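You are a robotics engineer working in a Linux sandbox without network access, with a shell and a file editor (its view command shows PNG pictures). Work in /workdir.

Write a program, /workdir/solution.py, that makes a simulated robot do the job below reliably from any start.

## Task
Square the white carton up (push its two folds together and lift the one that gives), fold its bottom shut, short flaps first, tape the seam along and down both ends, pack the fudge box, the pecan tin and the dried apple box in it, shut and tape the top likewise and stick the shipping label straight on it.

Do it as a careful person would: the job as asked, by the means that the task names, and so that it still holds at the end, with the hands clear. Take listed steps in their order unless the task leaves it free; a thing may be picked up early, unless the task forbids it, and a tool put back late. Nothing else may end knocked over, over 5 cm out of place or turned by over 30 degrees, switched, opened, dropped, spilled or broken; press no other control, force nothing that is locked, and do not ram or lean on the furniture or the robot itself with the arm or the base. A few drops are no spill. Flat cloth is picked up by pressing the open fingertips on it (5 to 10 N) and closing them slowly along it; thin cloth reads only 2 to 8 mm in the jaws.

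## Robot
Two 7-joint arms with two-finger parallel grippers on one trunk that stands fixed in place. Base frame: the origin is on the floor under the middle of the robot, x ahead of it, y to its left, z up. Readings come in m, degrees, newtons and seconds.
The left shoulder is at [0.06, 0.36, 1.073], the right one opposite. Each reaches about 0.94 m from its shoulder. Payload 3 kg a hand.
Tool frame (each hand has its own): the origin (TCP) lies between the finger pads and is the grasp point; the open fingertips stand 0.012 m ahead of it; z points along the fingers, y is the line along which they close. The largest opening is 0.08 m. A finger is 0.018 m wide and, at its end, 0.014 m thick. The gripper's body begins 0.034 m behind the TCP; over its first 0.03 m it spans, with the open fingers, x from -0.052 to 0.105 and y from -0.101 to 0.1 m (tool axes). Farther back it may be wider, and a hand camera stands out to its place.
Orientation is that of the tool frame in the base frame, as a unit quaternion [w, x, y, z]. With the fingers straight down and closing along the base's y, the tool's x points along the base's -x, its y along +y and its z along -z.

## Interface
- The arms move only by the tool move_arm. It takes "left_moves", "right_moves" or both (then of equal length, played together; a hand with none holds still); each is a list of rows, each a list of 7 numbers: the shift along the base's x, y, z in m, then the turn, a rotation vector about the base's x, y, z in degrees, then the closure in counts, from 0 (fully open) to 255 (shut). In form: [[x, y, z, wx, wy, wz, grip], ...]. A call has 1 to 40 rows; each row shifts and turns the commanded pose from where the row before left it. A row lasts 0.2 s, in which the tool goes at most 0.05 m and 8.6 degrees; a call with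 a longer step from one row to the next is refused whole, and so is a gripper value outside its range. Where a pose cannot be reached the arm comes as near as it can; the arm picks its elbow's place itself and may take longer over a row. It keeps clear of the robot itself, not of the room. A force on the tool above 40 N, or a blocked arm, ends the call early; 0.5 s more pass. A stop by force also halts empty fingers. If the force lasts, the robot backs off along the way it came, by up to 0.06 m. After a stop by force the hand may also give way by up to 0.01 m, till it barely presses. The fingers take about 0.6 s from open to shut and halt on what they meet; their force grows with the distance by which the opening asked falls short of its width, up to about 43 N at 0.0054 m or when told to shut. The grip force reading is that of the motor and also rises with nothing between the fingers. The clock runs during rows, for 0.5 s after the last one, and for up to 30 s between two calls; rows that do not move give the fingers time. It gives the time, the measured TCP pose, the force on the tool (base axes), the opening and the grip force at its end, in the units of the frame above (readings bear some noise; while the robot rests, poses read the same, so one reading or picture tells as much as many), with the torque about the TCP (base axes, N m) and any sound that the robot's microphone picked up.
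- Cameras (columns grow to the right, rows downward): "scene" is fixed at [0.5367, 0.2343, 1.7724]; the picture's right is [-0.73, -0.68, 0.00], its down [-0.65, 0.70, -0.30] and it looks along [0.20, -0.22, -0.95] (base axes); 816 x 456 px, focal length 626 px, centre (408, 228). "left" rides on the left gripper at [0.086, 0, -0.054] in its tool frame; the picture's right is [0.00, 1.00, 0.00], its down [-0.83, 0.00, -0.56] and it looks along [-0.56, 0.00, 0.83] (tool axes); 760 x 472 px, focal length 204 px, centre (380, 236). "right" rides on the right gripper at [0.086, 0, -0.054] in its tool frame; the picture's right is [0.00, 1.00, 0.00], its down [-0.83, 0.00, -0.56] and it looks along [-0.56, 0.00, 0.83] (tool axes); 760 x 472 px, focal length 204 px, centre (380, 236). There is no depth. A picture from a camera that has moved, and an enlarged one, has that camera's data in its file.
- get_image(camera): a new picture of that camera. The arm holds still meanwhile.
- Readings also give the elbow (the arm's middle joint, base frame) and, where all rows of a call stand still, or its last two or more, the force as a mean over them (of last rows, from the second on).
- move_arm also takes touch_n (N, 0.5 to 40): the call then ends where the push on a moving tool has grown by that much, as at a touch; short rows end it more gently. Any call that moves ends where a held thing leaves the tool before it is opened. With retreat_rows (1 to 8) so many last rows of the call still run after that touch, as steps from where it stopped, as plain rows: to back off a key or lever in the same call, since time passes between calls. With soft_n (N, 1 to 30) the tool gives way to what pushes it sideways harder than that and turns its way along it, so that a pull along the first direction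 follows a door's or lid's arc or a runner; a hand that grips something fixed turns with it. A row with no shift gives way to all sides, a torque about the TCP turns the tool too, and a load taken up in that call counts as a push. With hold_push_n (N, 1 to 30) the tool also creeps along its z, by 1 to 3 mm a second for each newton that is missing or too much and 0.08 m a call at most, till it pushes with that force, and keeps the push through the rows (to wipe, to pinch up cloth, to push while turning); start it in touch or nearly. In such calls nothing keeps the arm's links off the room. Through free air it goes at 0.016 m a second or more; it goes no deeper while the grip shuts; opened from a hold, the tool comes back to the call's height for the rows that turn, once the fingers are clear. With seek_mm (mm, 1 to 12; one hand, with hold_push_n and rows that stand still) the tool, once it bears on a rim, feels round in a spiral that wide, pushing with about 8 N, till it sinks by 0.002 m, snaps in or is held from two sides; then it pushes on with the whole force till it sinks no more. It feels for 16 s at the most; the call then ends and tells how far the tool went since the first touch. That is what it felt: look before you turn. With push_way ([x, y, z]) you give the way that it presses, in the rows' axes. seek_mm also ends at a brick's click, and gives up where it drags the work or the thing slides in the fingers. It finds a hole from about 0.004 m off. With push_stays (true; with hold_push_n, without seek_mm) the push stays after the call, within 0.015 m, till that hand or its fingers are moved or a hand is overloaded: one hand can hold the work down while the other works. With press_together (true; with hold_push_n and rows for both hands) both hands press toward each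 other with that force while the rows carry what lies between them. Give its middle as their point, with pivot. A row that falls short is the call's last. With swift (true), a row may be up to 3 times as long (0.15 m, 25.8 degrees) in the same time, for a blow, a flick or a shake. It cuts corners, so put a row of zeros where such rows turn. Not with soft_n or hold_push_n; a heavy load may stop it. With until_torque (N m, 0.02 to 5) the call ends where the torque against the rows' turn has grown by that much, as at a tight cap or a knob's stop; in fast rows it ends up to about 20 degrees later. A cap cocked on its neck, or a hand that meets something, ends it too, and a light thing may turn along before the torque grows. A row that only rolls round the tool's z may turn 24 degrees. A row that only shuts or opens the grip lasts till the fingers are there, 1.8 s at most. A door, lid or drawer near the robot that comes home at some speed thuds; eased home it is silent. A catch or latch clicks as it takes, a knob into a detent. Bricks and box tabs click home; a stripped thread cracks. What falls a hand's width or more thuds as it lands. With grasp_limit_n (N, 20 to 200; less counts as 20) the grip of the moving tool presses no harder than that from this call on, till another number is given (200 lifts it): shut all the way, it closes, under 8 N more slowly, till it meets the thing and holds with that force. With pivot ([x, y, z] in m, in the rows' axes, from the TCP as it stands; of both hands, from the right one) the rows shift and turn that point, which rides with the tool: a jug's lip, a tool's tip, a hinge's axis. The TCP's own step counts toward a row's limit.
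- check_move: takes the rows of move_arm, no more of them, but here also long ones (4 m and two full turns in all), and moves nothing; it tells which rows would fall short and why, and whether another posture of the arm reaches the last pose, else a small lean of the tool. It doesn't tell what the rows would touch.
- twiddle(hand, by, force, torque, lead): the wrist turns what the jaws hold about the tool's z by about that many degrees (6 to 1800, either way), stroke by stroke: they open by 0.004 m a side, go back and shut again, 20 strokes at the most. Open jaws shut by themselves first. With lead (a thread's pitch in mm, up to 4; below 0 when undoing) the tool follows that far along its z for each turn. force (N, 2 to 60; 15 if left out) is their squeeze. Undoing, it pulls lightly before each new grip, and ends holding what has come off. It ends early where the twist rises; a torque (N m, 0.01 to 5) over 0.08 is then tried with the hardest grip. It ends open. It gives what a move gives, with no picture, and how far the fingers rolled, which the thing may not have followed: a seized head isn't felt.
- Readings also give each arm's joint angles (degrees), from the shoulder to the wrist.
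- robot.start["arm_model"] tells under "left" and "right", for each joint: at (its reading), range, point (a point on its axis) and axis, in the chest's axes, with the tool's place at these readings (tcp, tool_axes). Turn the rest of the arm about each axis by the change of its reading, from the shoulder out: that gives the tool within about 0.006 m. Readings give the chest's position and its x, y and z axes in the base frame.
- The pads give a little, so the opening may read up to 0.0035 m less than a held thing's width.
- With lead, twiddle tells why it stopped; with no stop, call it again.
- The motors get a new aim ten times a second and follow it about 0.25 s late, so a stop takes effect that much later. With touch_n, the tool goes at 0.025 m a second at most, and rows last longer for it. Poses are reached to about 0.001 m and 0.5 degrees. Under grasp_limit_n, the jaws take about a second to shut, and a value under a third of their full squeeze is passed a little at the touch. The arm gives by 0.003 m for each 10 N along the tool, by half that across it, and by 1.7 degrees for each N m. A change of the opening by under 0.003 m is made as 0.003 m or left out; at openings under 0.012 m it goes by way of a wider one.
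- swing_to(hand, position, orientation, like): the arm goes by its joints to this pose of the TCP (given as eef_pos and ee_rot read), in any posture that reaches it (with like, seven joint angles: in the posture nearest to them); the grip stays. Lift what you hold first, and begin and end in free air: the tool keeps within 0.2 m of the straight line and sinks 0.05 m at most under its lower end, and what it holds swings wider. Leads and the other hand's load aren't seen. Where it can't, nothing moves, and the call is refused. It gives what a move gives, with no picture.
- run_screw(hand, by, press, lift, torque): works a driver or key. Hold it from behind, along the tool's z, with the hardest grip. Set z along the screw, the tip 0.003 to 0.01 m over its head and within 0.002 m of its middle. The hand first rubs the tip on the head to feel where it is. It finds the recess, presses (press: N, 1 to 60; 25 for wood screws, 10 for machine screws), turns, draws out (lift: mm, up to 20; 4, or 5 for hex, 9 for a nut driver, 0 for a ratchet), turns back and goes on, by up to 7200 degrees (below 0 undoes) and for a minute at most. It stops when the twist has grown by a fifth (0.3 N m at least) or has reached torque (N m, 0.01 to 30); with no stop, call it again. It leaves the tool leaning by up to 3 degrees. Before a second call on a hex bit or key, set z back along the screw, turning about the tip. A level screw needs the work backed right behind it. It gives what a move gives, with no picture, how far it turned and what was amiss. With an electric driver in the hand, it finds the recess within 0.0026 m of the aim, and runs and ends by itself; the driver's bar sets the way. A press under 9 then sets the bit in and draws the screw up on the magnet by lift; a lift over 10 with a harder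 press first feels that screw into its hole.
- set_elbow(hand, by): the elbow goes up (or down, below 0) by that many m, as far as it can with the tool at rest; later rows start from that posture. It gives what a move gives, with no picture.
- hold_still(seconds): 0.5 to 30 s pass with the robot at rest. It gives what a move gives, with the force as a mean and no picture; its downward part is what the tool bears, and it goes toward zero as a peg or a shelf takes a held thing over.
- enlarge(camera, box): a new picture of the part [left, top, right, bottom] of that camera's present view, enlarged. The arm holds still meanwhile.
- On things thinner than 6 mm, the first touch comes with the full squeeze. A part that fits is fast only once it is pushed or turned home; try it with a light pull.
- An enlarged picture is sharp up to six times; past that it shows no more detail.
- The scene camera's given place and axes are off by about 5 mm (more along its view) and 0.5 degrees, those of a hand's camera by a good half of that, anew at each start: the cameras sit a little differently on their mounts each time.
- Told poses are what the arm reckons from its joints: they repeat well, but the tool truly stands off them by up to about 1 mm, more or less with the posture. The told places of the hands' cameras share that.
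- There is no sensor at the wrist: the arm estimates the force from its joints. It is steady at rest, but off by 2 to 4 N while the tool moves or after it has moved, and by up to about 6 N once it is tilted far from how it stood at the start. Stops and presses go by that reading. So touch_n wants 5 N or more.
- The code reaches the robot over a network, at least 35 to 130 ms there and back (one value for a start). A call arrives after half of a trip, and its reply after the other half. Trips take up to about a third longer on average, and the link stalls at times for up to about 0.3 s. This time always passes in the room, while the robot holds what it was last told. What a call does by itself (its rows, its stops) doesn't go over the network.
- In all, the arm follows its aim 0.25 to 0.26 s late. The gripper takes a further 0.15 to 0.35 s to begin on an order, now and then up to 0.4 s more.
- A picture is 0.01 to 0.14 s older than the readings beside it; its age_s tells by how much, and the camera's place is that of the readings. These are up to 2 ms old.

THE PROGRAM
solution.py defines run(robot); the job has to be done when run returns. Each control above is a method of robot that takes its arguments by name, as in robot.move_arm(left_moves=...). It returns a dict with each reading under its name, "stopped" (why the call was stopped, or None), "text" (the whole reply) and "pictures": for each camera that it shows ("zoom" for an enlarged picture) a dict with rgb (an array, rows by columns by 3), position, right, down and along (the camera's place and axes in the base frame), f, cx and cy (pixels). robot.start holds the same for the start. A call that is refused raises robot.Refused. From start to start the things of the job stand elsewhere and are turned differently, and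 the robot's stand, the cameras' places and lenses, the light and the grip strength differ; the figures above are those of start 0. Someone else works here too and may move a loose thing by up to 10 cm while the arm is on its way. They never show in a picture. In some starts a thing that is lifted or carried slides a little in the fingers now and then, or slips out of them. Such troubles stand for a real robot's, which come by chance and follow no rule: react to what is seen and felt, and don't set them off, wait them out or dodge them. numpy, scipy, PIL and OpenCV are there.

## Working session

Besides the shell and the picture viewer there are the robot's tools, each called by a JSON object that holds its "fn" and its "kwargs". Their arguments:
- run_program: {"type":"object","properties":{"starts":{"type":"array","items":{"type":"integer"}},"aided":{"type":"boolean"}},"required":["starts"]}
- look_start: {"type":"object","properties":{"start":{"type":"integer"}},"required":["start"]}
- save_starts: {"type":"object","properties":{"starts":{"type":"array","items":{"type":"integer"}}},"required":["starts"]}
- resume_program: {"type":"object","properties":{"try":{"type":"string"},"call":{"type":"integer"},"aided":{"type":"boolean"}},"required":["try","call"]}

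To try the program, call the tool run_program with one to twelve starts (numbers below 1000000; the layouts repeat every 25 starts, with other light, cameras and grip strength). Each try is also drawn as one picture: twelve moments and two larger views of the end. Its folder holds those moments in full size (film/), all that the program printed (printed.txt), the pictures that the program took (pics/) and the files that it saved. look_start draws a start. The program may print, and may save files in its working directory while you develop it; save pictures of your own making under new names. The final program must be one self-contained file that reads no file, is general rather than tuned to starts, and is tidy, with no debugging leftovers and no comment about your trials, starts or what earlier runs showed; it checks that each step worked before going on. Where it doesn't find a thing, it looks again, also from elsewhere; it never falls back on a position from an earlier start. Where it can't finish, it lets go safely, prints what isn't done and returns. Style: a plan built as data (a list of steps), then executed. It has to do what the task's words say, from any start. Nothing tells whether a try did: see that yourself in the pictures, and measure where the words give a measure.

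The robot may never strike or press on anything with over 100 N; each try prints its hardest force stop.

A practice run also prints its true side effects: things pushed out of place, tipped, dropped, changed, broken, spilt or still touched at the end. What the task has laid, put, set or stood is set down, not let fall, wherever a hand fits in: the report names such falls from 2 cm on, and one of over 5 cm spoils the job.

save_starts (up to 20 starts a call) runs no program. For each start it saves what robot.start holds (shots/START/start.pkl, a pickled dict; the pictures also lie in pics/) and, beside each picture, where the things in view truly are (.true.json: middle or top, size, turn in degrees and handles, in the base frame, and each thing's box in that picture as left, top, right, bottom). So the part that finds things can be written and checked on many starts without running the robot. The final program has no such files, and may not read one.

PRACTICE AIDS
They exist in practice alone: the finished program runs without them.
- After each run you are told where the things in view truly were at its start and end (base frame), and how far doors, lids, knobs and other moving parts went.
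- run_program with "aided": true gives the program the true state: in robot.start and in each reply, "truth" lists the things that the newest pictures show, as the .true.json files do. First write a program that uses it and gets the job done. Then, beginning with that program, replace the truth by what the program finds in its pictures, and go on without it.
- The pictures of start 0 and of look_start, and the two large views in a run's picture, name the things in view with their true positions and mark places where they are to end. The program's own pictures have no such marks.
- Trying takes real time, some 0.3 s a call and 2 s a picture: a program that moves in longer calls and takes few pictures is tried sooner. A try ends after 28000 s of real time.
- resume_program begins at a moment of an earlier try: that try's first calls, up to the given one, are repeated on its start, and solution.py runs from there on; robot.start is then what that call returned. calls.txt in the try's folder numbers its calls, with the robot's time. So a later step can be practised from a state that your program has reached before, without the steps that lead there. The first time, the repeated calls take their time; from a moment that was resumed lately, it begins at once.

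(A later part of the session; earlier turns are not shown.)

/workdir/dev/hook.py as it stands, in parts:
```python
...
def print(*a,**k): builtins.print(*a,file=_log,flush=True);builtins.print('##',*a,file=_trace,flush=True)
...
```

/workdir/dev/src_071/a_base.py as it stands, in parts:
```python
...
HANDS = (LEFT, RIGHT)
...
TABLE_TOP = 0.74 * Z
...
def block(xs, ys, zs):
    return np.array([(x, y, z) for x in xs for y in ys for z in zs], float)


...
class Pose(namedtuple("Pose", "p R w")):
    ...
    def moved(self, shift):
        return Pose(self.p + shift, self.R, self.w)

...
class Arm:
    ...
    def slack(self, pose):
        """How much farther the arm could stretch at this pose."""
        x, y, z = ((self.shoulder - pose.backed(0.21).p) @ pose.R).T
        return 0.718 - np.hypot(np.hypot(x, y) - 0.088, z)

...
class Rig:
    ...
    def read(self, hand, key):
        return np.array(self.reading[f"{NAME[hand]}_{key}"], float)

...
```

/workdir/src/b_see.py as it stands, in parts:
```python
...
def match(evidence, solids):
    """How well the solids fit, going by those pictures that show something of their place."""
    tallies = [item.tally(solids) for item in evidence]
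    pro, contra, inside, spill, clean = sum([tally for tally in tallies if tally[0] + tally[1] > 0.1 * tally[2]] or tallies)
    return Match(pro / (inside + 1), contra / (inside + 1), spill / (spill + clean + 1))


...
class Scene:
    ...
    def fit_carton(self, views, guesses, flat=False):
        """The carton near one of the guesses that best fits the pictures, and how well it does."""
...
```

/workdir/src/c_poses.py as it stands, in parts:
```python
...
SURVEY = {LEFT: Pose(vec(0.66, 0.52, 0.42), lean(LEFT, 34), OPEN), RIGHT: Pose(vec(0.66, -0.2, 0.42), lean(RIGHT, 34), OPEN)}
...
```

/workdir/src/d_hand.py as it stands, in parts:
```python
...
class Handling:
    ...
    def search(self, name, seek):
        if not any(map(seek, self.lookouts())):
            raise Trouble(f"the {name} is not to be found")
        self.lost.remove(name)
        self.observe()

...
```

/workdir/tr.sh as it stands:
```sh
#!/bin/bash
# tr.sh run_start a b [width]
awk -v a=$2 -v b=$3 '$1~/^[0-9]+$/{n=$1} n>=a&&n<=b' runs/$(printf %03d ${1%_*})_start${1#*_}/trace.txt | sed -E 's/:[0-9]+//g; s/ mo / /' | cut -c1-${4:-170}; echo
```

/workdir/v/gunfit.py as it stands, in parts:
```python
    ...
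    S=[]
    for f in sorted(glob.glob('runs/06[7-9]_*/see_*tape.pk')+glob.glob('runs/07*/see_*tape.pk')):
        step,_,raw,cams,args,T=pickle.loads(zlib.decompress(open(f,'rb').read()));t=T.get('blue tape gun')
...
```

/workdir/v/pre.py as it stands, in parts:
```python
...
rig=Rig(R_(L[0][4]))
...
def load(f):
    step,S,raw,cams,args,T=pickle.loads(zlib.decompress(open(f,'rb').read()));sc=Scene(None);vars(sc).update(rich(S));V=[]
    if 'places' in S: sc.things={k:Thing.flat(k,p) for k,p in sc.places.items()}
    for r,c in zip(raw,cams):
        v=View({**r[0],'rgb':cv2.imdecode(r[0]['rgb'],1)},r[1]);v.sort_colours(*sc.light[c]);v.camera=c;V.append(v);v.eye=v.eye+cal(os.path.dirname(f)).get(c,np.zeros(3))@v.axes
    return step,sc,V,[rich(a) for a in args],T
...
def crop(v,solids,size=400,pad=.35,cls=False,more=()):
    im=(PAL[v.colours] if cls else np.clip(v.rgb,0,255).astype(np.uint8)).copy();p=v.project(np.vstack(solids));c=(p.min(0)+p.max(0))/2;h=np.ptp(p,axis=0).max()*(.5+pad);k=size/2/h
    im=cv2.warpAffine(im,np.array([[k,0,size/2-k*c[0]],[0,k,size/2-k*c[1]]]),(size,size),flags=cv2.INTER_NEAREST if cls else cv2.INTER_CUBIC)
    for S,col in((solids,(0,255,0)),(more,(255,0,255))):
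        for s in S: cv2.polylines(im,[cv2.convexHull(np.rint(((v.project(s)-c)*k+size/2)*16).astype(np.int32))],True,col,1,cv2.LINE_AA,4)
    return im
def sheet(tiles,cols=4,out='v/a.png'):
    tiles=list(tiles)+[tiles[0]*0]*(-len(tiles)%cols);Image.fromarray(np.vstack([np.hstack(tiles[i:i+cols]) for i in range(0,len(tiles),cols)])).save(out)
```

```bash
cd /workdir; for d in runs/072_*; do echo "== $d $(tail -1 $d/log.txt | cut -c1-100)"; awk '/DROP/{printf " d%s/%s",$4,$6} /tape gun.*LOST/{match($0,/ [0-4]\. *\]/); printf ">%s", RSTART?substr($0,RSTART+1,1):"?"} END{print ""}' $d/log.txt; grep -E "TROUBLE|^   !|MISSED|carton.*BAD" $d/log.txt | grep -v "was stopped" | cut -c1-200; done; tail -5 runs/072_start1115/printed.txt; tail -3 runs/072_start1115/trace.txt;  tail -3 runs/072_start1115/calls.txt | cut -c1-200
```

```text
== runs/072_start1101 end @437 1005s
>0 d6/18>0 d7/18>0 d6/17>0 d12/17>0 d11/18>0 d9/18>0 d7/18>0 d5/17>0 d13/17>0
== runs/072_start1102 end @462 953s
 d15/21>0 d5/16>0 d5/17>0 d14/17>0 d10/18>0 d5/18>0 d8/18>0 d16/18 d12/18>0
== runs/072_start1103 end @423 960s
 d15/20>0 d17/18>0 d6/17>0 d16/17>0 d9/16>0 d5/17>0 d4/17>0 d9/15>0
   ! 38 95s mo carry:1414<set_down:1420 |r p[856 -331 100] w54.9 F[-2 1 4] q[-14 71 35 47 -34 69 -80] stopped in row 12 (right hand): the force on the tool passed its limit at 59 N (the readings are f
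   ! 40 99s mo carry:1414<set_down:1420 |r p[708 -202 65] w50.2 F[0 -0 3] q[-15 48 32 98 -34 45 -29] stopped in row 11 (right hand): the force on the tool passed its limit at 72 N (the readings are fr
   ! 42 102s mo carry:1414<set_down:1420 |r p[702 -207 66] w49.9 F[-0 1 -2] q[-15 46 31 99 -33 44 -29] stopped in row 8 (right hand): the force on the tool passed its limit at 40 N (the readings are f
   ! 44 105s mo carry:1414<set_down:1420 |r p[706 -206 66] w50.2 F[-1 -1 1] q[-14 46 31 99 -32 44 -30] stopped in row 8 (right hand): the force on the tool passed its limit at 40 N (the readings are f
   ! 263 525s mo carry:1414 |l p[667 548 97] w0.0 F[-3 -4 0] q[-65 45 44 111 18 33 46] stopped in row 5 (left hand): the held thing left the tool; the commanded pose is now the measured one
== runs/072_start1106 end @478 971s
 d7/19>0 d10/18>0 d12/20>0 d4/21>0 d13/22>0 d7/21>0>0 d18/21>0 d12/20>0
   ! 370 751s mo carry:1414<set_down:1420 |l p[698 599 99] w0.0 F[-0 0 0] q[-69 64 61 92 -54 61 -68] stopped in row 4 (left hand): the held thing left the tool; the commanded pose is now the measured 
== runs/072_start1110 end @459 911s
>0 d4/18>0 d8/18>0 d13/17>0 d3/17>0 d7/16>0 d4/15>0 d17/19>0 d14/17>0 d5/17>0
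== runs/072_start1112 end @440 1003s
>0 d16/18>0 d15/17 d11/17>0 d7/17>0 d11/16>0 d7/17>0 d4/17>0 d11/18>0 d14/17>0
== runs/072_start1114 end @461 972s
>0 d18/19>0 d4/17>0 d11/17>0 d6/17>0 d15/17>0 d13/17>0 d15/18>0 d11/18>0
   ! 243 525s mo set_down:1421<transfer:1431 |l p[619 546 53] w21.8 F[0 -0 1] q[-79 61 61 114 -64 48 -43] stopped in row 4 (left hand): the force on the tool passed its limit at 40 N (the readings are
   ! 392 839s mo carry:1414 |l p[626 511 101] w0.0 F[-1 -2 1] q[-80 48 58 128 7 16 56] stopped in row 6 (left hand): the held thing left the tool; the commanded pose is now the measured one
== runs/072_start1115 17 after @285 583s
>0 d6/19>0 d4/17>0 d10/17>0 d17/18 d7/18
    carton 85 [ 0.654  0.165 -1.534] [87 -1 -0 92 92]  err [1 1 2 0 -1 -30 -2 -2] [0.4  0.01 0.09] BAD
== runs/072_start1117 end @490 972s
 d9/20>0 d16/18 d3/18>0 d7/19>0 d9/18>0 d7/20>0 d18/19 d16/19>0 d13/19>3>?>?>?>?>?>?>?>?>?
    see 432 tape gun MISSED BAD  MOVED [46 6] 58 LOST? c[0.617 0.612 0.789] size[0.307 0.125 0.058]
    see 435 tape gun MISSED BAD  MOVED [46 6] 58 LOST? c[0.617 0.612 0.789] size[0.307 0.125 0.058]
    see 438 tape gun MISSED BAD  MOVED [46 6] 58 LOST? c[0.617 0.612 0.789] size[0.307 0.125 0.058]
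   TROUBLE 441 Trouble('the left hand fell short of its aim')
    see 455 tape gun MISSED BAD  MOVED [46 6] 58 LOST? c[0.617 0.612 0.789] size[0.307 0.125 0.058]
    see 458 tape gun MISSED BAD  MOVED [46 6] 58 LOST? c[0.617 0.612 0.789] size[0.307 0.125 0.058]
    see 461 tape gun MISSED BAD  MOVED [46 6] 58 LOST? c[0.617 0.612 0.789] size[0.307 0.125 0.058]
    see 478 tape gun MISSED BAD  MOVED [46 6] 58 LOST? c[0.617 0.612 0.789] size[0.307 0.125 0.058]
    see 481 tape gun MISSED BAD  MOVED [46 6] 58 LOST? c[0.617 0.612 0.789] size[0.307 0.125 0.058]
    see 484 tape gun MISSED BAD  MOVED [46 6] 58 LOST? c[0.617 0.612 0.789] size[0.307 0.125 0.058]
== runs/072_start1120 end @389 954s
>0 d19/20 d17/20>0 d11/19>0 d7/19>0 d8/18>0 d5/18>0 d13/18
   ! 189 450s mo carry:1414<set_down:1420 |l p[563 764 68] w0.0 F[-0 1 0] q[-95 68 64 101 -64 57 -48] stopped in row 10 (left hand): the held thing left the tool; the commanded pose is now the measure
== runs/072_start1121 end @442 923s
 d4/20>0 d12/18>0 d6/18>0 d12/18>0 d15/18>0 d15/18>0 d3/18>0 d6/18>0 d17/18
   ! 312 657s mo carry:1414 |l p[705 507 128] w0.0 F[-2 -1 -0] q[-71 53 56 112 24 25 13] stopped in row 10 (left hand): the held thing left the tool; the commanded pose is now the measured one
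== runs/072_start1123 end @438 978s
>0 d5/20>0 d17/18 d4/18>0 d6/18>0 d9/18>0 d13/18>0 d6/18>0 d9/18>0 d3/17>0
285 583s mo let_go:1261 |r p[559 -78 300] w80.0 F[-0 -0 0] q[-23 4 40 131 83 56 52] 
## 17 after @285 583s
286 586s mo travel:1204<go_home:1212 |l p[722 410 300] w80.0 F[-2 -1 1] q[-57 53 56 80 21 83 72] 
286 585.5 s move_arm
287 585.6 s get_image
288 585.7 s get_image
```

```bash
cd /workdir && ls -la runs/072_start1115 | tail -12; cat runs/072_start1115/printed.txt | tail; ls -la --time-style=full-iso runs/072_start1115/{trace.txt,calls.txt,film.png} runs/072_start1101/{trace.txt,calls.txt,film.png,solution.py}; ls runs/072_start1115/pics | tail -3; cat dev/hook.py; ./tr.sh 72_1103 30 46 220
```

```text
-rw-r--r--   1 agent agent  387496 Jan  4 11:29 see_201_tape.pk
-rw-r--r--   1 agent agent  372053 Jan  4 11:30 see_213_tape.pk
-rw-r--r--   1 agent agent  894916 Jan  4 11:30 see_228_carton.pk
-rw-r--r--   1 agent agent 1723122 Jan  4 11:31 see_234_tape.pk
-rw-r--r--   1 agent agent  898821 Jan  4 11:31 see_238_carton.pk
-rw-r--r--   1 agent agent  405204 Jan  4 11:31 see_240_tape.pk
-rw-r--r--   1 agent agent  365492 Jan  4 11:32 see_253_tape.pk
-rw-r--r--   1 agent agent  367696 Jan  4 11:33 see_271_tape.pk
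-rw-r--r--   1 agent agent  370025 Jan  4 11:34 see_273_tape.pk
-rw-r--r--   1 agent agent  909555 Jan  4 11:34 see_288_carton.pk
-rw-r--r--   1 agent agent  120212 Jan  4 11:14 solution.py
-rw-r--r--   1 agent agent   25554 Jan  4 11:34 trace.txt
-rw-r--r-- 1 agent agent    9151 1970-01-01 00:00:00.000000000 +0000 runs/072_start1101/calls.txt
-rw-r--r-- 1 agent agent 1666801 1970-01-01 00:00:00.000000000 +0000 runs/072_start1101/film.png
-rw-r--r-- 1 agent agent  120212 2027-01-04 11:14:20.320444247 +0000 runs/072_start1101/solution.py
-rw-r--r-- 1 agent agent   37904 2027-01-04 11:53:38.335091322 +0000 runs/072_start1101/trace.txt
-rw-r--r-- 1 agent agent    5967 1970-01-01 00:00:00.000000000 +0000 runs/072_start1115/calls.txt
-rw-r--r-- 1 agent agent 1460942 1970-01-01 00:00:00.000000000 +0000 runs/072_start1115/film.png
-rw-r--r-- 1 agent agent   25554 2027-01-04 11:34:44.103049866 +0000 runs/072_start1115/trace.txt
330_left.png
331_right.json
331_right.png


# ================================================================ development hook
import os,builtins,pickle,base64,zlib,time,traceback,inspect
np.set_printoptions(precision=3,suppress=True,linewidth=170)
_log=open('log.txt','w');_trace=open('trace.txt','w')
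def print(*a,**k): builtins.print(*a,file=_log,flush=True);builtins.print('##',*a,file=_trace,flush=True)
def I(v): return '['+' '.join(f'{x:.0f}' for x in v)+']'
ROWS=[]
class Spy:
    def __init__(s,robot): s.r=robot;s.start=robot.start;s.Refused=robot.Refused;s.T={};s.n=CFG.get('call',0);s.clock=0;s.last=robot.start
    def __getattr__(s,name):
        def call(**k):
            try: r=getattr(s.r,name)(**k)
            except s.Refused as e: print('   refused',s.n,name,k.get('hand'),I(k.get('like',[])),str(e)[:160]);raise
            s.n+=1
            if name in('move_arm','swing_to','hold_still','set_elbow'):
                ROWS.append((name,k,{q:v for q,v in s.last.items() if q[:4] in('left','righ')},{q:v for q,v in r.items() if q[:4] in('left','righ','cloc')}));s.T={};s.last=r;s.clock=r['clock']
                who=[f'{f.function}:{f.lineno}' for f in inspect.stack(0) if hasattr(Job,f.function)][:2]
                t=f"{s.n} {r['clock']:.0f}s {name[:2]} {'<'.join(who)}"
                for h in('left','right'):
                    if h+'_moves' in k or k.get('hand')==h or np.linalg.norm(r[h+'_force'])>7:
                        t+=f" |{h[0]} p{I((np.array(r[h+'_eef_pos'])-TABLE_TOP)*1000)} w{r[h+'_gripper_width']*1000:.1f} F{I(r[h+'_force'])} q{I(r[h+'_joint angles'])}"
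                extra=r['text'].split('clock')[0].strip()
                builtins.print(t,extra[:200],file=_trace,flush=True)
                if r['stopped'] or max(np.linalg.norm(r[h+'_force'])*(h+'_moves' in k) for h in('left','right'))>CFG.get('fmax',28): print('   !',t,r['stopped'] or '')
                if 'sound' in r['text']: print('   sound',s.n,who,[l for l in r['text'].split('\n') if 'sound' in l])
            for t in r.get('truth') or []:
                if name in('get_image','enlarge'): s.T[t['name']]=t
            return r
        return call
def plain(x):
    if isinstance(x,(Place,Carton,Pose,Thing)): return ('@'+type(x).__name__,tuple(x))
    if isinstance(x,dict): return {k:plain(v) for k,v in x.items() if k not in('pictures','truth')}
    return x
def rich(x):
    if isinstance(x,tuple) and x and isinstance(x[0],str) and x[0][0]=='@': return globals()[x[0][1:]](*x[1])
    if isinstance(x,dict): return {k:rich(v) for k,v in x.items()}
    return x
def scene_state(sc): return plain({k:v for k,v in vars(sc).items() if k!='rig'})
_init=View.__init__
def _view(s,picture,*a): _init(s,picture,*a);s.raw=(picture,*a)
View.__init__=_view
def save(sc,what,views,*args):
    spy=sc.rig.robot;raw=[({**v.raw[0],'position':v.eye+TABLE_TOP,'rgb':cv2.imencode('.png',v.raw[0]['rgb'])[1]},*v.raw[1:]) for v in views]
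    cams=[getattr(v,'camera',None) for v in views]
    open(f'see_{spy.n:03d}_{what}.pk','wb').write(zlib.compress(pickle.dumps((STEP[0],scene_state(sc),raw,cams,[plain(a) for a in args],spy.T)),1))
_look=Scene.look
def look(sc,*cams):
    V=_look(sc,*cams)
    for v,c in zip(V,cams): v.camera=c
    return V
Scene.look=look
_seek=Scene.seek
def seek(sc,name,views,*a,**k):
    save(sc,name.split()[0],views,name);was=sc.things.get(name);ok=_seek(sc,name,views,*a,**k);T=sc.rig.robot.T;P=true_places(T).get(name)
    if P is None: print(f'    see {name}',ok and np.array(sc.things[name][:7]));return ok
    bad=not ok;more=''
    if ok:
        p=sc.things[name];e=np.r_[P.local(p.place.point((0,0,0)))[:2]*1000,wrap(p.yaw-P.yaw,p.period)];bad=abs(e).max()>CFG.get('tol',9)
        if k or any(p[3:7]): more=f'{np.array(p[3:7])}'
    if was and was.place.distance(P)>.015: more+=f' MOVED {I(1000*(np.array(P[:2])-was[:2]))} {wrap(P.yaw-was.yaw,was.period):.0f}'
    if k or bad: t=T['blue tape gun' if name==GUN else name];more+=f" LOST? c{np.array(t['centre'])} size{np.array(t['size'])}"
    print(f'    see {sc.rig.robot.n} {name}',I(e) if ok else 'MISSED','BAD'*int(bad),more)
    if CFG.get('truth')==1 or(CFG.get('truth') and bad and not k): sc.things[name]=Thing.flat(name,P);ok=True
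    return ok
Scene.seek=seek
def compare(sc,c,extra=''):
    spy=sc.rig.robot;t=true_carton(spy.T,c)
    if t is None: print('    carton',spy.n,np.array(c[:3]),I(c[3:8]),extra);return c
    e=np.r_[t.place.local(c.place.point((0,0,0)))[:2]*1000,np.array(c[2:8])-t[2:8]];bad=abs(e[:2]).max()>CFG.get('tol',9)-3 or abs(e[2])>CFG.get("tol",9)/3 or abs(e[3])>8 or abs(e[4:]).max()>25 or t.lying!=c.lying
    print('    carton',spy.n,np.array(t[:3]),I(t[3:8]),'lying'*t.lying,'err',I(e),extra,'BAD'*int(bad))
    return t if CFG.get('truth')==1 or(CFG.get('truth') and bad) else c
_fit=Scene.fit_carton;_flat=Scene.seek_flat_carton;QUIET=[0];STEP=[0]
def fit(sc,views,guesses,*a,**k):
    if not QUIET[0]: save(sc,'carton',views,*guesses)
    c,m=_fit(sc,views,guesses,*a,**k)
    return (c,m) if QUIET[0] else (compare(sc,c,np.round(m,2)),m)
def flat(sc,views):
    save(sc,'flat',views);QUIET[0]=1;ok=_flat(sc,views);QUIET[0]=0
    if not ok:
        print('    flat carton MISSED')
        if not CFG.get('truth'): return ok
        sc.carton=Carton(0,0,0,2,0,0,0,0,ON_FLAPS,True)
    sc.carton=compare(sc,sc.carton);return True
Scene.fit_carton=fit;Scene.seek_flat_carton=flat
def zoom(job,half=.3):
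    spy=job.rig.robot
    if not hasattr(job.rig,'sc'): job.rig.sc={k:v for k,v in spy.get_image(camera='scene')['pictures']['scene'].items() if k!='rgb'}
    pic=job.rig.sc;d=job.scene.carton.place.point((0,0,.1))+TABLE_TOP-pic['position'];z=d@pic['along']
    u,v=pic['cx']+pic['f']*(d@pic['right'])/z,pic['cy']+pic['f']*(d@pic['down'])/z;W,H=2*pic['cx'],2*pic['cy']
    w=min(pic['f']*half/z,W/2);h=w*H/W;u=np.clip(u,w,W-w);v=np.clip(v,h,H-h);spy.enlarge(camera='scene',box=[int(u-w),int(v-h),int(u+w),int(v+h)])
def traced(index,step):
    def action(job,*a):
        spy=job.rig.robot;STEP[0]=index
        if index<CFG.get('first',0) and CFG.get('state'): return
        if CFG.get('state'):
            J,S,R=map(rich,pickle.loads(zlib.decompress(base64.b64decode(CFG.pop('state')))))
            vars(job).update(J);vars(job.scene).update(S);vars(job.rig).update(R)
            if step.action in(Job.tape_half,Job.spin,Job.lay_label): job.views=dict(zip(HANDS,job.scene.look(*HANDS)))
        if index>CFG.get('last',99)+1: return
        st=(plain({k:v for k,v in vars(job).items() if k not in('rig','scene','views','outcomes')}),scene_state(job.scene),plain({k:v for k,v in vars(job.rig).items() if k not in('robot','arms')}))
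        pickle.dump((spy.n,plain(START[0]),base64.b64encode(zlib.compress(pickle.dumps(st)))),open(f'ck_{index}'+f'_{spy.n}'*os.path.exists(f'ck_{index}.pkl')+'.pkl','wb'))
        if index>CFG.get('last',99): return
        if spy.clock>CFG.get('cap',1350): raise SystemError('cap')
        print(f'{index} {step.what} @{spy.n} {spy.clock:.0f}s')
        try: return step.action(job,*a)
        except Exception as e: print('   TROUBLE',spy.n,repr(e) if isinstance(e,Trouble) else traceback.format_exc()[-700:]);raise
        finally:
            if job.scene.carton and CFG.get('zoom',1): zoom(job)
    return step._replace(action=action)
PLAN[:]=[traced(i,s) for i,s in enumerate(PLAN)]
_run=run;START=[0]
def run(robot):
    spy=Spy(robot)
    if CFG.get('start'): spy.start=pickle.loads(base64.b64decode(CFG['start']))
    START[0]=spy.start
    try: _run(spy)
    except Exception: print(traceback.format_exc()[-900:]);builtins.print('EXC')
    pickle.dump((plain(spy.start),ROWS),open('rows.pkl','wb'))
    print(f'end @{spy.n} {spy.clock:.0f}s')
30 77s travel<go_home |r p[552 -120 300] w80.0 F[0 -0 -2] q[-46 5 57 132 75 62 52] 
31 83s travel<approach |r p[705 -212 139] w80.0 F[-0 0 -0] q[-22 41 40 100 -32 51 -30] 
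##     see 32 fudge box [-1 -0 0]  
33 86s approach<transfer |r p[702 -207 65] w80.0 F[0 -1 -0] q[-18 48 35 99 -36 45 -27] 
35 88s take<transfer |r p[702 -208 31] w80.0 F[0 0 -0] q[-16 51 33 98 -38 42 -27] 
36 90s take<transfer |r p[702 -208 31] w57.3 F[0 -0 2] q[-16 51 33 98 -38 42 -27] 
37 92s take<transfer |r p[701 -208 50] w52.4 F[-1 -0 -2] q[-18 49 35 99 -38 44 -27] 
38 95s carry<set_down |r p[856 -331 100] w54.9 F[-2 1 4] q[-14 71 35 47 -34 69 -80] 
##    ! 38 95s carry<set_down |r p[856 -331 100] w54.9 F[-2 1 4] q[-14 71 35 47 -34 69 -80] stopped in row 12 (right hand): the force on the tool passed its limit at 59 N (the readings are from after the stop); the comma
##    TROUBLE 38 Trouble('a move was stopped (stopped in row 12 (right hand): the force on the tool passed its limit at 59 N (the readings are from after the stop); the commanded pose is now the measured one)')
## Could not make room: a move was stopped (stopped in row 12 (right hand): the force on the tool passed its limit at 59 N (the readings are from after the stop); the commanded pose is now the measured one).
39 96s let_go |r p[856 -330 100] w54.6 F[-1 1 4] q[-14 71 35 46 -34 70 -80] 
40 99s carry<set_down |r p[708 -202 65] w50.2 F[0 -0 3] q[-15 48 32 98 -34 45 -29] 
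##    ! 40 99s carry<set_down |r p[708 -202 65] w50.2 F[0 -0 3] q[-15 48 32 98 -34 45 -29] stopped in row 11 (right hand): the force on the tool passed its limit at 72 N (the readings are from after the stop); the comman
41 100s let_go |r p[707 -203 66] w50.2 F[-2 -0 6] q[-15 47 32 98 -34 45 -29] 
42 102s carry<set_down |r p[702 -207 66] w49.9 F[-0 1 -2] q[-15 46 31 99 -33 44 -29] 
##    ! 42 102s carry<set_down |r p[702 -207 66] w49.9 F[-0 1 -2] q[-15 46 31 99 -33 44 -29] stopped in row 8 (right hand): the force on the tool passed its limit at 40 N (the readings are from after the stop); the comma
43 102s let_go |r p[702 -207 66] w49.9 F[-0 1 -3] q[-15 46 31 99 -33 44 -29] 
44 105s carry<set_down |r p[706 -206 66] w50.2 F[-1 -1 1] q[-14 46 31 99 -32 44 -30] 
##    ! 44 105s carry<set_down |r p[706 -206 66] w50.2 F[-1 -1 1] q[-14 46 31 99 -32 44 -30] stopped in row 8 (right hand): the force on the tool passed its limit at 40 N (the readings are from after the stop); the comma
45 106s let_go |l p[675 380 300] w80.0 F[-3 -2 -2] q[-54 32 43 100 42 78 60] 
46 107s let_go |l p[675 380 300] w80.0 F[-3 -2 -2] q[-54 32 43 100 42 78 60] 
```

```bash
cd /workdir && free -m; cat /sys/fs/cgroup/memory.events /sys/fs/cgroup/memory.max /sys/fs/cgroup/memory.peak 2>&1 | tr '\n' ' '; dmesg 2>/dev/null | tail -5; df -h /workdir | tail -1; cat > /tmp/x.py <<'E'
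exec(open('v/pre.py').read())
import resource
print('base',resource.getrusage(0).ru_maxrss//1024)
step,sc,V,args,T=load('runs/072_start1115/see_288_carton.pk');print('load',resource.getrusage(0).ru_maxrss//1024);t=time.time();print(np.array(sc.fit_carton(V,args)[0][:8]),time.time()-t,resource.getrusage(0).ru_maxrss//1024)
S,rows=pickle.load(open('runs/072_start1103/rows.pkl','rb'))
for n,k,a,b in rows:
    if 87<b['clock']<100:
        R=Rotation.from_quat(np.roll(b['right_ee_rot'],-1)).as_matrix();print(b['clock'],R[:,1],R[:,2],b['right_gripper_width'],b['right_grasp_force'],b['right_wrist_torque']);
        if b['clock']>93: print(np.round(np.array(k['right_moves'])[:,[0,1,2,5]].T*[[1000],[1000],[1000],[1]]))
E
python3 - < /tmp/x.py; ./tr.sh 72_1114 236 246 200
```

```text
               total        used        free      shared  buff/cache   available
Mem:            3984         366        3101          13         758        3617
Swap:              0           0           0
cat: /sys/fs/cgroup/memory.events: No such file or directory cat: /sys/fs/cgroup/memory.max: No such file or directory cat: /sys/fs/cgroup/memory.peak: No such file or directory /dev/vda        252G   11G   71G  13% /
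base 90
load 202
[ 0.654  0.168  2.125 87.25  42.5   43.75  90.    89.375] 0.5921893119812012 326
88.4 [-0.885  0.465  0.001] [ 0.001  0.003 -1.   ] 0.08 0.0 [-0.34, -0.04, 0.22]
90.1 [-0.886  0.463  0.001] [ 0.001  0.003 -1.   ] 0.0573 19.5 [-0.24, 0.04, 0.16]
91.8 [-0.886  0.463  0.001] [ 0.001  0.003 -1.   ] 0.0524 18.3 [-0.15, -0.2, 0.03]
94.7 [-0.999 -0.044 -0.01 ] [ 0.009  0.019 -1.   ] 0.0549 19.5 [-0.15, -0.16, 0.01]
[[  0.   0.  30.  30.  30.  30.  30.   0.   0.   0.   0.   0.]
 [  0.   0. -25. -25. -25. -25. -25.   0.   0.   0.   0.   0.]
 [ 45.  45.   0.   0.   0.   0.   0. -45. -11. -11. -11. -11.]
 [  0.   0.   6.   6.   6.   6.   6.   0.   0.   0.   0.   0.]]
95.6 [-0.999 -0.042 -0.009] [ 0.008  0.014 -1.   ] 0.0546 19.9 [-0.24, -0.11, -0.02]
[[0.]
 [0.]
 [0.]
 [0.]]
98.8 [-0.884  0.467 -0.   ] [ 0.002  0.004 -1.   ] 0.0502 19.4 [-0.18, 0.02, 0.12]
[[  0. -31. -31. -31. -31. -31.   0.   0.   0.   0.   0.]
 [  0.  25.  25.  25.  25.  25.   0.   0.   0.   0.   0.]
 [ 40.   0.   0.   0.   0.   0. -45. -11. -11. -11. -11.]
 [  0.  -6.  -6.  -6.  -6.  -6.   0.   0.   0.   0.   0.]]
99.6 [-0.884  0.468 -0.   ] [ 0.002  0.004 -1.   ] 0.0502 19.5 [-0.02, 0.1, 0.22]
[[0.]
 [0.]
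 [0.]
 [0.]]
237 515s approach<transfer |l p[658 495 71] w59.8 F[1 -1 1] q[-72 67 66 106 -63 60 -78] 
239 519s take<transfer |l p[658 491 36] w59.8 F[1 -2 -1] q[-70 69 63 105 -65 58 -78] 
240 520s take<transfer |l p[658 491 36] w22.1 F[1 0 1] q[-70 69 63 105 -65 58 -78] 
241 521s take<transfer |l p[658 491 56] w21.8 F[2 0 -1] q[-71 68 65 106 -64 59 -78] 
242 524s carry<set_down |l p[618 545 57] w21.8 F[-1 0 -0] q[-80 61 62 114 -64 48 -42] 
243 525s set_down<transfer |l p[619 546 53] w21.8 F[0 -0 1] q[-79 61 61 114 -64 48 -43] 
##    ! 243 525s set_down<transfer |l p[619 546 53] w21.8 F[0 -0 1] q[-79 61 61 114 -64 48 -43] stopped in row 4 (left hand): the force on the tool passed its limit at 40 N (the readings are from afte
##    TROUBLE 243 Trouble('a move was stopped (stopped in row 4 (left hand): the force on the tool passed its limit at 40 N (the readings are from after the stop); the commanded pose is now the measur
## Could not after: a move was stopped (stopped in row 4 (left hand): the force on the tool passed its limit at 40 N (the readings are from after the stop); the commanded pose is now the measured one)
244 526s let_go |l p[619 546 53] w21.8 F[1 -1 0] q[-79 61 61 114 -64 48 -43] 
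245 528s carry<set_down |l p[657 490 56] w21.8 F[2 -2 -2] q[-72 68 65 106 -63 58 -78] 
246 530s set_down<let_go |l p[658 492 50] w21.8 F[-6 2 26] q[-71 68 64 105 -63 58 -78] 
```

```bash
cd /workdir && cat > /tmp/x.py <<'E'
import re,glob,collections
D=collections.defaultdict(list)
for f in glob.glob('runs/06[79]_*/trace.txt')+glob.glob('runs/07[12]_*/trace.txt'):
    L=open(f).read().split('\n')
    for i,l in enumerate(L):
        m=re.match(r'(\d+) \d+s mo set_down:\d+<(\w+):\d+ \|(\w) p\[(.*?)\] w([\d.]+) F\[(.*?)\]',l)
        if m and 'carry' in L[i-1]+L[i-2][:0]:
            D[m[2],float(m[5])<30].append((int(m[6].split()[2]),int(m[4].split()[2])))
for k,v in D.items(): print(k,len(v),' '.join(f'{a}' for a,b in sorted(v)))
E
python3 - < /tmp/x.py; grep -h "touch" runs/0[3-6]*/trace.txt runs/0[0-5]*/printed.txt 2>/dev/null | head -3 | cut -c1-400
```

```text
('transfer', False) 70 -5 -4 -3 -3 -2 -2 -2 -2 -2 -2 -2 -2 -2 -2 -2 -2 -1 -1 -1 -1 -1 -1 -1 -1 -1 -1 -1 -1 -1 -1 -1 -1 -1 -1 -1 -1 -1 0 0 0 0 0 0 0 0 0 0 0 0 0 0 0 0 0 0 0 0 0 0 0 0 1 1 1 1 1 1 1 3 4
('transfer', True) 167 -7 -7 -7 -6 -6 -6 -6 -6 -6 -6 -6 -5 -5 -5 -5 -5 -5 -5 -5 -5 -5 -5 -5 -5 -4 -4 -4 -4 -4 -4 -4 -4 -4 -4 -4 -4 -4 -4 -4 -4 -4 -4 -4 -4 -4 -4 -4 -4 -4 -4 -4 -4 -4 -4 -4 -4 -3 -3 -3 -3 -3 -3 -3 -3 -3 -3 -3 -3 -3 -3 -3 -3 -2 -2 -2 -2 -2 -2 -2 -2 -2 -2 -2 -2 -2 -2 -2 -2 -2 -2 -2 -2 -2 -2 -1 -1 -1 -1 -1 -1 -1 -1 -1 -1 -1 -1 -1 -1 -1 -1 -1 0 0 0 0 0 0 0 0 0 0 0 0 0 0 0 0 0 0 0 1 1 1 1 1 1 1 1 1 1 1 1 1 2 2 2 2 2 2 2 2 2 2 3 3 3 3 4 4 4 4 4 4 5 5 6 31
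('tape_half', True) 98 -6 -5 -5 -5 -5 -5 -5 -4 -4 -4 -4 -4 -4 -4 -4 -4 -4 -4 -4 -4 -4 -3 -3 -3 -3 -3 -3 -3 -3 -3 -3 -3 -3 -3 -3 -3 -3 -2 -2 -2 -2 -2 -2 -2 -2 -2 -2 -2 -2 -2 -2 -1 -1 -1 -1 -1 -1 -1 -1 -1 -1 -1 -1 -1 -1 -1 -1 -1 -1 -1 -1 0 0 0 0 0 0 0 0 0 0 0 0 0 0 0 1 1 1 1 1 1 1 1 1 1 2 3
('let_go', True) 9 -3 -1 0 1 2 2 4 10 26
('roll_gun_over', True) 3 -4 -3 -2
```

```bash
cd /workdir && grep -l "touch_n" runs/*/solution.py | head -8; grep -h -i "touch" runs/*/printed.txt runs/*/log.txt 2>/dev/null | head -5 | cut -c1-400
```

```text
runs/005_start25/solution.py
runs/007_start37/solution.py
touch [ 1.4 -0.2  1.2] [-0.29, 0.26, -0.69] '' 0.0221
```

```bash
cd /workdir && grep -n "touch_n" runs/005_start25/solution.py runs/007_start37/solution.py | cut -c1-250; cat runs/005_start25/printed.txt | cut -c1-260 | head -14; cat runs/007_start37/printed.txt | cut -c1-260 | head -14
```

```text
runs/005_start25/solution.py:84:    g.go(left=(P(.135,0,0.0),RL),touch_n=6);print(g.r['text'])
runs/007_start37/solution.py:87:    g.go(left=(P(.135,0,0.0),RL),touch_n=6);print(g.pose('left')[0],g.F('left'))
[0s] start: backB=0 backwall=178 frontB=0 frontT=0 leftB=0 leftT=0 leftwall=2 rightB=-0 | in ([0.684, 0.22, 0.818], -93.0) | FL [0. 0. 0.] FR [0. 0. 0.]
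  STOP: stopped in row 1 (left hand): the force on the tool changed by as much as was asked; the commanded pose now lies on the row's line, as far along as the tool got
clock: 4.9
left_eef_pos: [0.7346, 0.3526, 0.7608]
left_ee_rot: [0.15, 0.026, 0.988, 0.002]
left_force: [-3.4, 0.7, 0.0]
left_wrist_torque: [0.01, -0.55, 0.17]
left_gripper_width: 0.0
left_grasp_force: 25.1
left_joint angles: [0.4, 45.1, 0.2, 108.0, -0.3, 9.7, -2.2]
left_elbow: [0.3419, 0.358, 1.2381]
right_eef_pos: [0.7126, -0.0672, 0.7704]
right_ee_rot: [0.15, 0.025, 0.988, -0.005]
right_force: [-0.5, -0.1, 0.7]
```

```bash
cd /workdir && cat > /tmp/x.py <<'E'
import re,glob,collections
D=[]
for f in glob.glob('runs/06[79]_*/trace.txt'):
    L=open(f).read().split('\n')
    for i,l in enumerate(L):
        if re.match(r'\d+ \d+s mo pack',l) and 'travel' in L[i-1] and 'carry' in L[i-1]:
            o=[]
            for x in L[i:i+2]:
                m=re.search(r'p\[(.*?)\] w([\d.]+) F\[(.*?)\]',x);o+=[m[1].split()[2],m[3]] if m else [x[:50]]
            D.append(o)
D.sort(key=lambda o:-abs(int(o[-1].split()[-1])) if len(o)==4 else -99);print(len(D));print(*D[:14],sep='\n')
E
python3 - < /tmp/x.py
```

```text
69
['101', '0 -0 -2', '87', '-5 -2 9']
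['67', '-1 -0 -0', '50', '2 0 7']
['91', '2 0 1', '72', '1 2 7']
['68', '2 0 -4', '54', '2 0 6']
['66', '2 2 -1', '49', '3 3 6']
['102', '0 0 -2', '86', '-2 -0 6']
['67', '-1 0 -2', '50', '1 0 6']
['68', '1 1 2', '50', '2 3 6']
['68', '0 -2 -0', '50', '4 -0 5']
['90', '2 -1 -0', '72', '1 0 5']
['66', '-1 0 -1', '50', '1 1 5']
['66', '-1 0 -2', '49', '-1 -0 5']
['92', '1 2 1', '72', '1 3 4']
['89', '0 1 0', '70', '2 2 4']
```

```bash
cd /workdir && ls runs/072_start1117 | grep "see_4[0-3]" | tr '\n' ' '; ./tr.sh 72_1117 410 428 170; cat > /tmp/x.py <<'E'
exec(open('v/pre.py').read())
import glob
tiles=[]
for f in sorted(glob.glob('runs/072_start1117/see_4[12]*tape.pk'))+['runs/072_start1117/see_438_tape.pk']:
    step,sc,V,args,T=load(f);t=T['blue tape gun'];print(f,t)
    S=[block((-.1,.1),(-.1,.1),(-.03,.03))+t['centre']-TABLE_TOP]
    for v in V[2::2] or V: tiles.append(crop(v,S,370,.1))
sheet(tiles,4)
for x,a,z in((-.05,.25,.05),(-.15,.25,0),(-.12,.22,0)): print([rig.arms[h].slack(SURVEY[h].moved((x,h*a,z))) for h in HANDS])
E
python3 - < /tmp/x.py
```

```text
see_412_carton.pk see_418_tape.pk see_421_carton.pk see_426_carton.pk see_432_tape.pk see_435_tape.pk see_438_tape.pk 410 811s travel<go_home |l p[623 473 299] w80.0 F[2 1 2] q[-69 29 47 106 41 81 57] 
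##     carton 412 [0.597 0.227 9.504] [87 44 44 89 89]  err [-1 1 1 -1 -0 -0 0 -0] [0.7  0.01 0.02] 
413 815s travel<lookouts |l p[579 400 299] w80.0 F[2 -0 3] q[-66 4 51 124 40 68 59] |r p[611 40 300] w79.6 F[-3 -2 2] q[-2 22 36 106 36 44 91] 
416 817s travel<lookouts |l p[660 520 419] w80.0 F[2 1 2] q[-61 25 46 83 15 89 73] |r p[660 -200 420] w79.6 F[-2 -1 0] q[-18 9 25 100 32 71 87] 
##     see 418 tape gun [-0 -28 -0] BAD [0. 0. 0. 3.] MOVED [40 30] -78 LOST? c[0.618 0.633 0.789] size[0.307 0.125 0.058]
419 826s travel<go_home |l p[623 474 299] w80.0 F[1 -0 2] q[-72 30 50 106 39 80 58] |r p[546 -35 300] w79.6 F[-2 -2 2] q[-12 8 33 126 77 59 54] 
##     carton 421 [0.597 0.227 9.504] [87 44 44 89 89]  err [-1 1 0 -1 -0 0 0 -0] [0.74 0.01 0.  ] 
422 829s travel<shove_gun |l p[534 533 183] w0.0 F[1 0 2] q[-70 16 46 127 7 54 51] 
423 836s shove_gun<tip_gun_over |l p[660 509 144] w0.0 F[2 2 3] q[-52 37 38 104 -5 56 64] 
424 838s travel<go_home |l p[622 473 300] w79.6 F[3 0 1] q[-76 32 55 107 36 78 59] 
##     carton 426 [0.597 0.227 9.504] [87 44 44 89 89]  err [-1 1 0 -1 -1 0 0 0] [0.74 0.01 0.01] 
427 840s travel<lookouts |l p[578 400 299] w79.6 F[4 2 2] q[-77 4 61 124 39 68 60] |r p[611 42 300] w79.6 F[-2 -0 -1] q[2 21 31 106 37 44 90] 

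runs/072_start1117/see_418_tape.pk {'name': 'blue tape gun', 'centre': [0.618, 0.633, 0.789], 'size': [0.307, 0.125, 0.058], 'yaw': -101.0, 'tilt': 90, 'foot_top_z': [0.676, 0.903], 'handles': [[0.636, 0.725, 0.772]]}
runs/072_start1117/see_438_tape.pk {'name': 'blue tape gun', 'centre': [0.617, 0.612, 0.789], 'size': [0.307, 0.125, 0.058], 'yaw': -43.0, 'tilt': 90, 'foot_top_z': [0.676, 0.903], 'handles': [[0.549, 0.676, 0.772]]}
[np.float64(-0.04213490113843055), np.float64(0.12362300382728697)]
[np.float64(0.03814897041165599), np.float64(0.22592333172016954)]
[np.float64(0.04193406171049041), np.float64(0.21466758398301855)]
```

View /workdir/v/a.png

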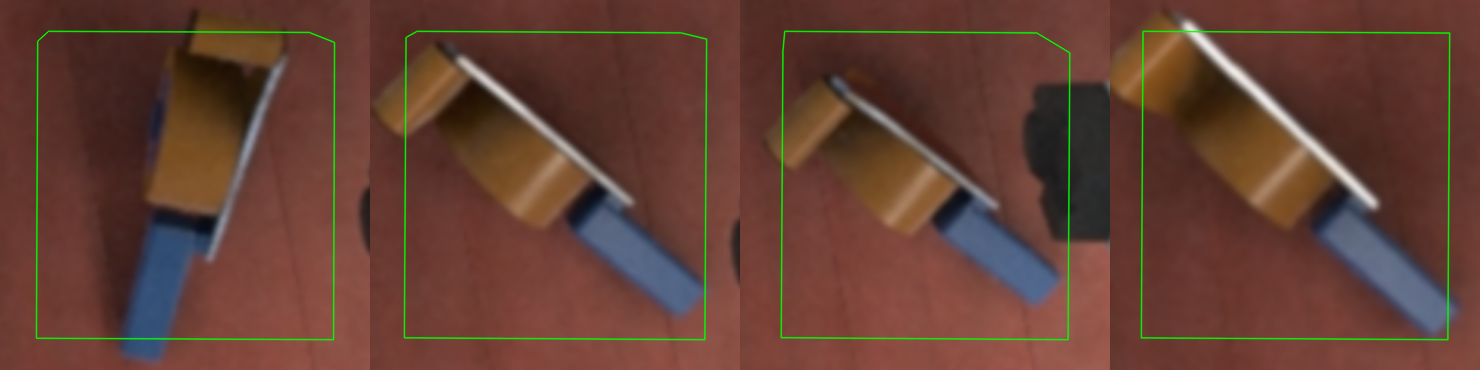

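```bash
cd /workdir && sed -i "s#glob.glob('runs/07\*/see_\*tape.pk')#glob.glob('runs/07[12]*/see_*tape.pk')#" v/gunfit.py && rm v/gunset.pkl; P=0 ONLY=1 timeout 560 python3 - < v/gunfit.py > /tmp/g0.txt & cd /workdir; sleep 25; P=1 ONLY=1 timeout 530 python3 - < v/gunfit.py > /tmp/g1.txt; wait; sort /tmp/g0.txt /tmp/g1.txt | grep -E "False|^72|1002|1001|1006"
```

```text
71_1001:201 4 L tilt 176 True 1 [2 4 3] -2 [0 0 0] [0.22 0.02 0.   0.53 0.08 0.  ] 12s
71_1001:204 6 L tilt 174 True 1 [3 -2 3] -1 [0 0 0] [0.32 0.04 0.   0.49 0.09 0.01] 18s
71_1001:212 1  tilt 176 True 1 [6 1 3] 2 [0 0 0] [0.61 0.06 0.03 0.49 0.07 0.  ] 2s
71_1001:228 1  tilt 176 False 1 [6 -4 3] 0 [0 0 0] [0.   0.   0.   0.01 0.   0.  ] 0s
71_1001:242 4 L tilt 176 False 1 [6 -4 3] 0 [0 0 0] [0.13 0.02 0.   0.53 0.06 0.01] 6s
71_1001:245 6 L tilt 176 True 1 [2 0 3] -1 [0 0 0] [0.25 0.04 0.   0.48 0.06 0.01] 17s
71_1001:262 4 L tilt 175 True 1 [3 -1 3] -2 [0 0 0] [0.4  0.05 0.   0.29 0.05 0.  ] 13s
71_1001:267 1  tilt 176 True 1 [6 -1 3] -1 [0 0 0] [0.64 0.03 0.04 0.5  0.07 0.  ] 2s
71_1001:271 1  tilt 176 True 1 [5 -0 3] 0 [0 0 0] [0.66 0.01 0.03 0.51 0.06 0.  ] 2s
71_1002:155 6 L tilt 176 False 0 [-398 -5 8] 89 [0 0 0] [0.04 0.   0.02 0.37 0.05 0.01] 6s
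71_1002:175 6 L tilt 176 False 0 [-398 -5 8] 89 [0 0 0] [0.04 0.   0.02 0.36 0.05 0.02] 6s
71_1002:194 6 L tilt 176 False 0 [-398 -5 8] 89 [0 0 0] [0.04 0.   0.02 0.37 0.05 0.02] 5s
71_1006:202 4 L tilt 176 True 1 [5 -2 6] 0 [-2 0 3] [0.38 0.04 0.   0.22 0.04 0.03] 10s
71_1006:207 1  tilt 176 True 1 [1 1 2] 0 [-1 0 0] [0.51 0.   0.08 0.37 0.02 0.  ] 1s
71_1006:220 1  tilt 176 True 1 [-1 -0 2] 0 [-1 0 0] [0.5  0.   0.07 0.35 0.02 0.  ] 2s
71_1006:233 1  tilt 176 True 1 [0 -0 2] 0 [-1 0 0] [0.51 0.   0.08 0.36 0.02 0.  ] 1s
71_1014:239 1  tilt 176 False 1 [0 -17 3] 2 [0 0 0] [0.25 0.08 0.   0.19 0.08 0.  ] 1s
71_1014:259 1  tilt 176 False 1 [4 -17 3] 3 [0 0 0] [0.26 0.06 0.   0.18 0.08 0.  ] 1s
71_1014:279 1  tilt 174 False 1 [2 -19 3] 3 [0 0 0] [0.25 0.05 0.   0.17 0.08 0.  ] 2s
71_1017:134 2  tilt 176 False 1 [15 14 -7] -8 [-13 5 0] [0.   0.   0.   0.04 0.   0.01] 5s
71_1021:282 2  tilt 175 False 1 [4 -0 1] -2 [0 0 -1] [0.   0.   0.05 0.67 0.15 0.19] 5s
71_1021:306 1  tilt 176 False 1 [4 1 3] -1 [0 0 0] [0.   0.   0.   0.03 0.01 0.07] 0s
72_1117:418 4 L tilt 90 True 3 [2 -2 1] 0 [0 0 0] [0.69 0.12 0.02 0.38 0.07 0.01] 5s
72_1117:432 4 L tilt 90 False 3 [-63 74 1] -58 [0 0 0] [0.25 0.06 0.03 0.11 0.03 0.03] 4s
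72_1117:435 6 L tilt 90 False 3 [-63 74 1] -58 [0 0 0] [0.28 0.05 0.01 0.14 0.04 0.09] 6s
72_1117:438 8 L tilt 90 False 3 [-63 74 1] -58 [0 0 0] [0. 0. 0. 0. 0. 0.] 7s
72_1117:455 4 L tilt 90 False 3 [-63 74 1] -58 [0 0 0] [0.26 0.05 0.03 0.11 0.02 0.03] 4s
72_1117:458 6 L tilt 90 False 3 [-63 74 1] -58 [0 0 0] [0.27 0.05 0.01 0.14 0.03 0.11] 7s
72_1117:461 8 L tilt 90 False 3 [-63 74 1] -58 [0 0 0] [0.37 0.06 0.   0.27 0.17 0.  ] 10s
72_1117:478 4 L tilt 90 False 3 [-63 74 1] -58 [0 0 0] [0.27 0.05 0.05 0.12 0.02 0.05] 4s
72_1117:481 6 L tilt 90 False 3 [-63 74 1] -58 [0 0 0] [0.27 0.03 0.02 0.12 0.01 0.05] 7s
72_1117:484 8 L tilt 90 False 3 [-63 74 1] -58 [0 0 0] [0.29 0.13 0.02 0.11 0.1  0.03] 7s
```

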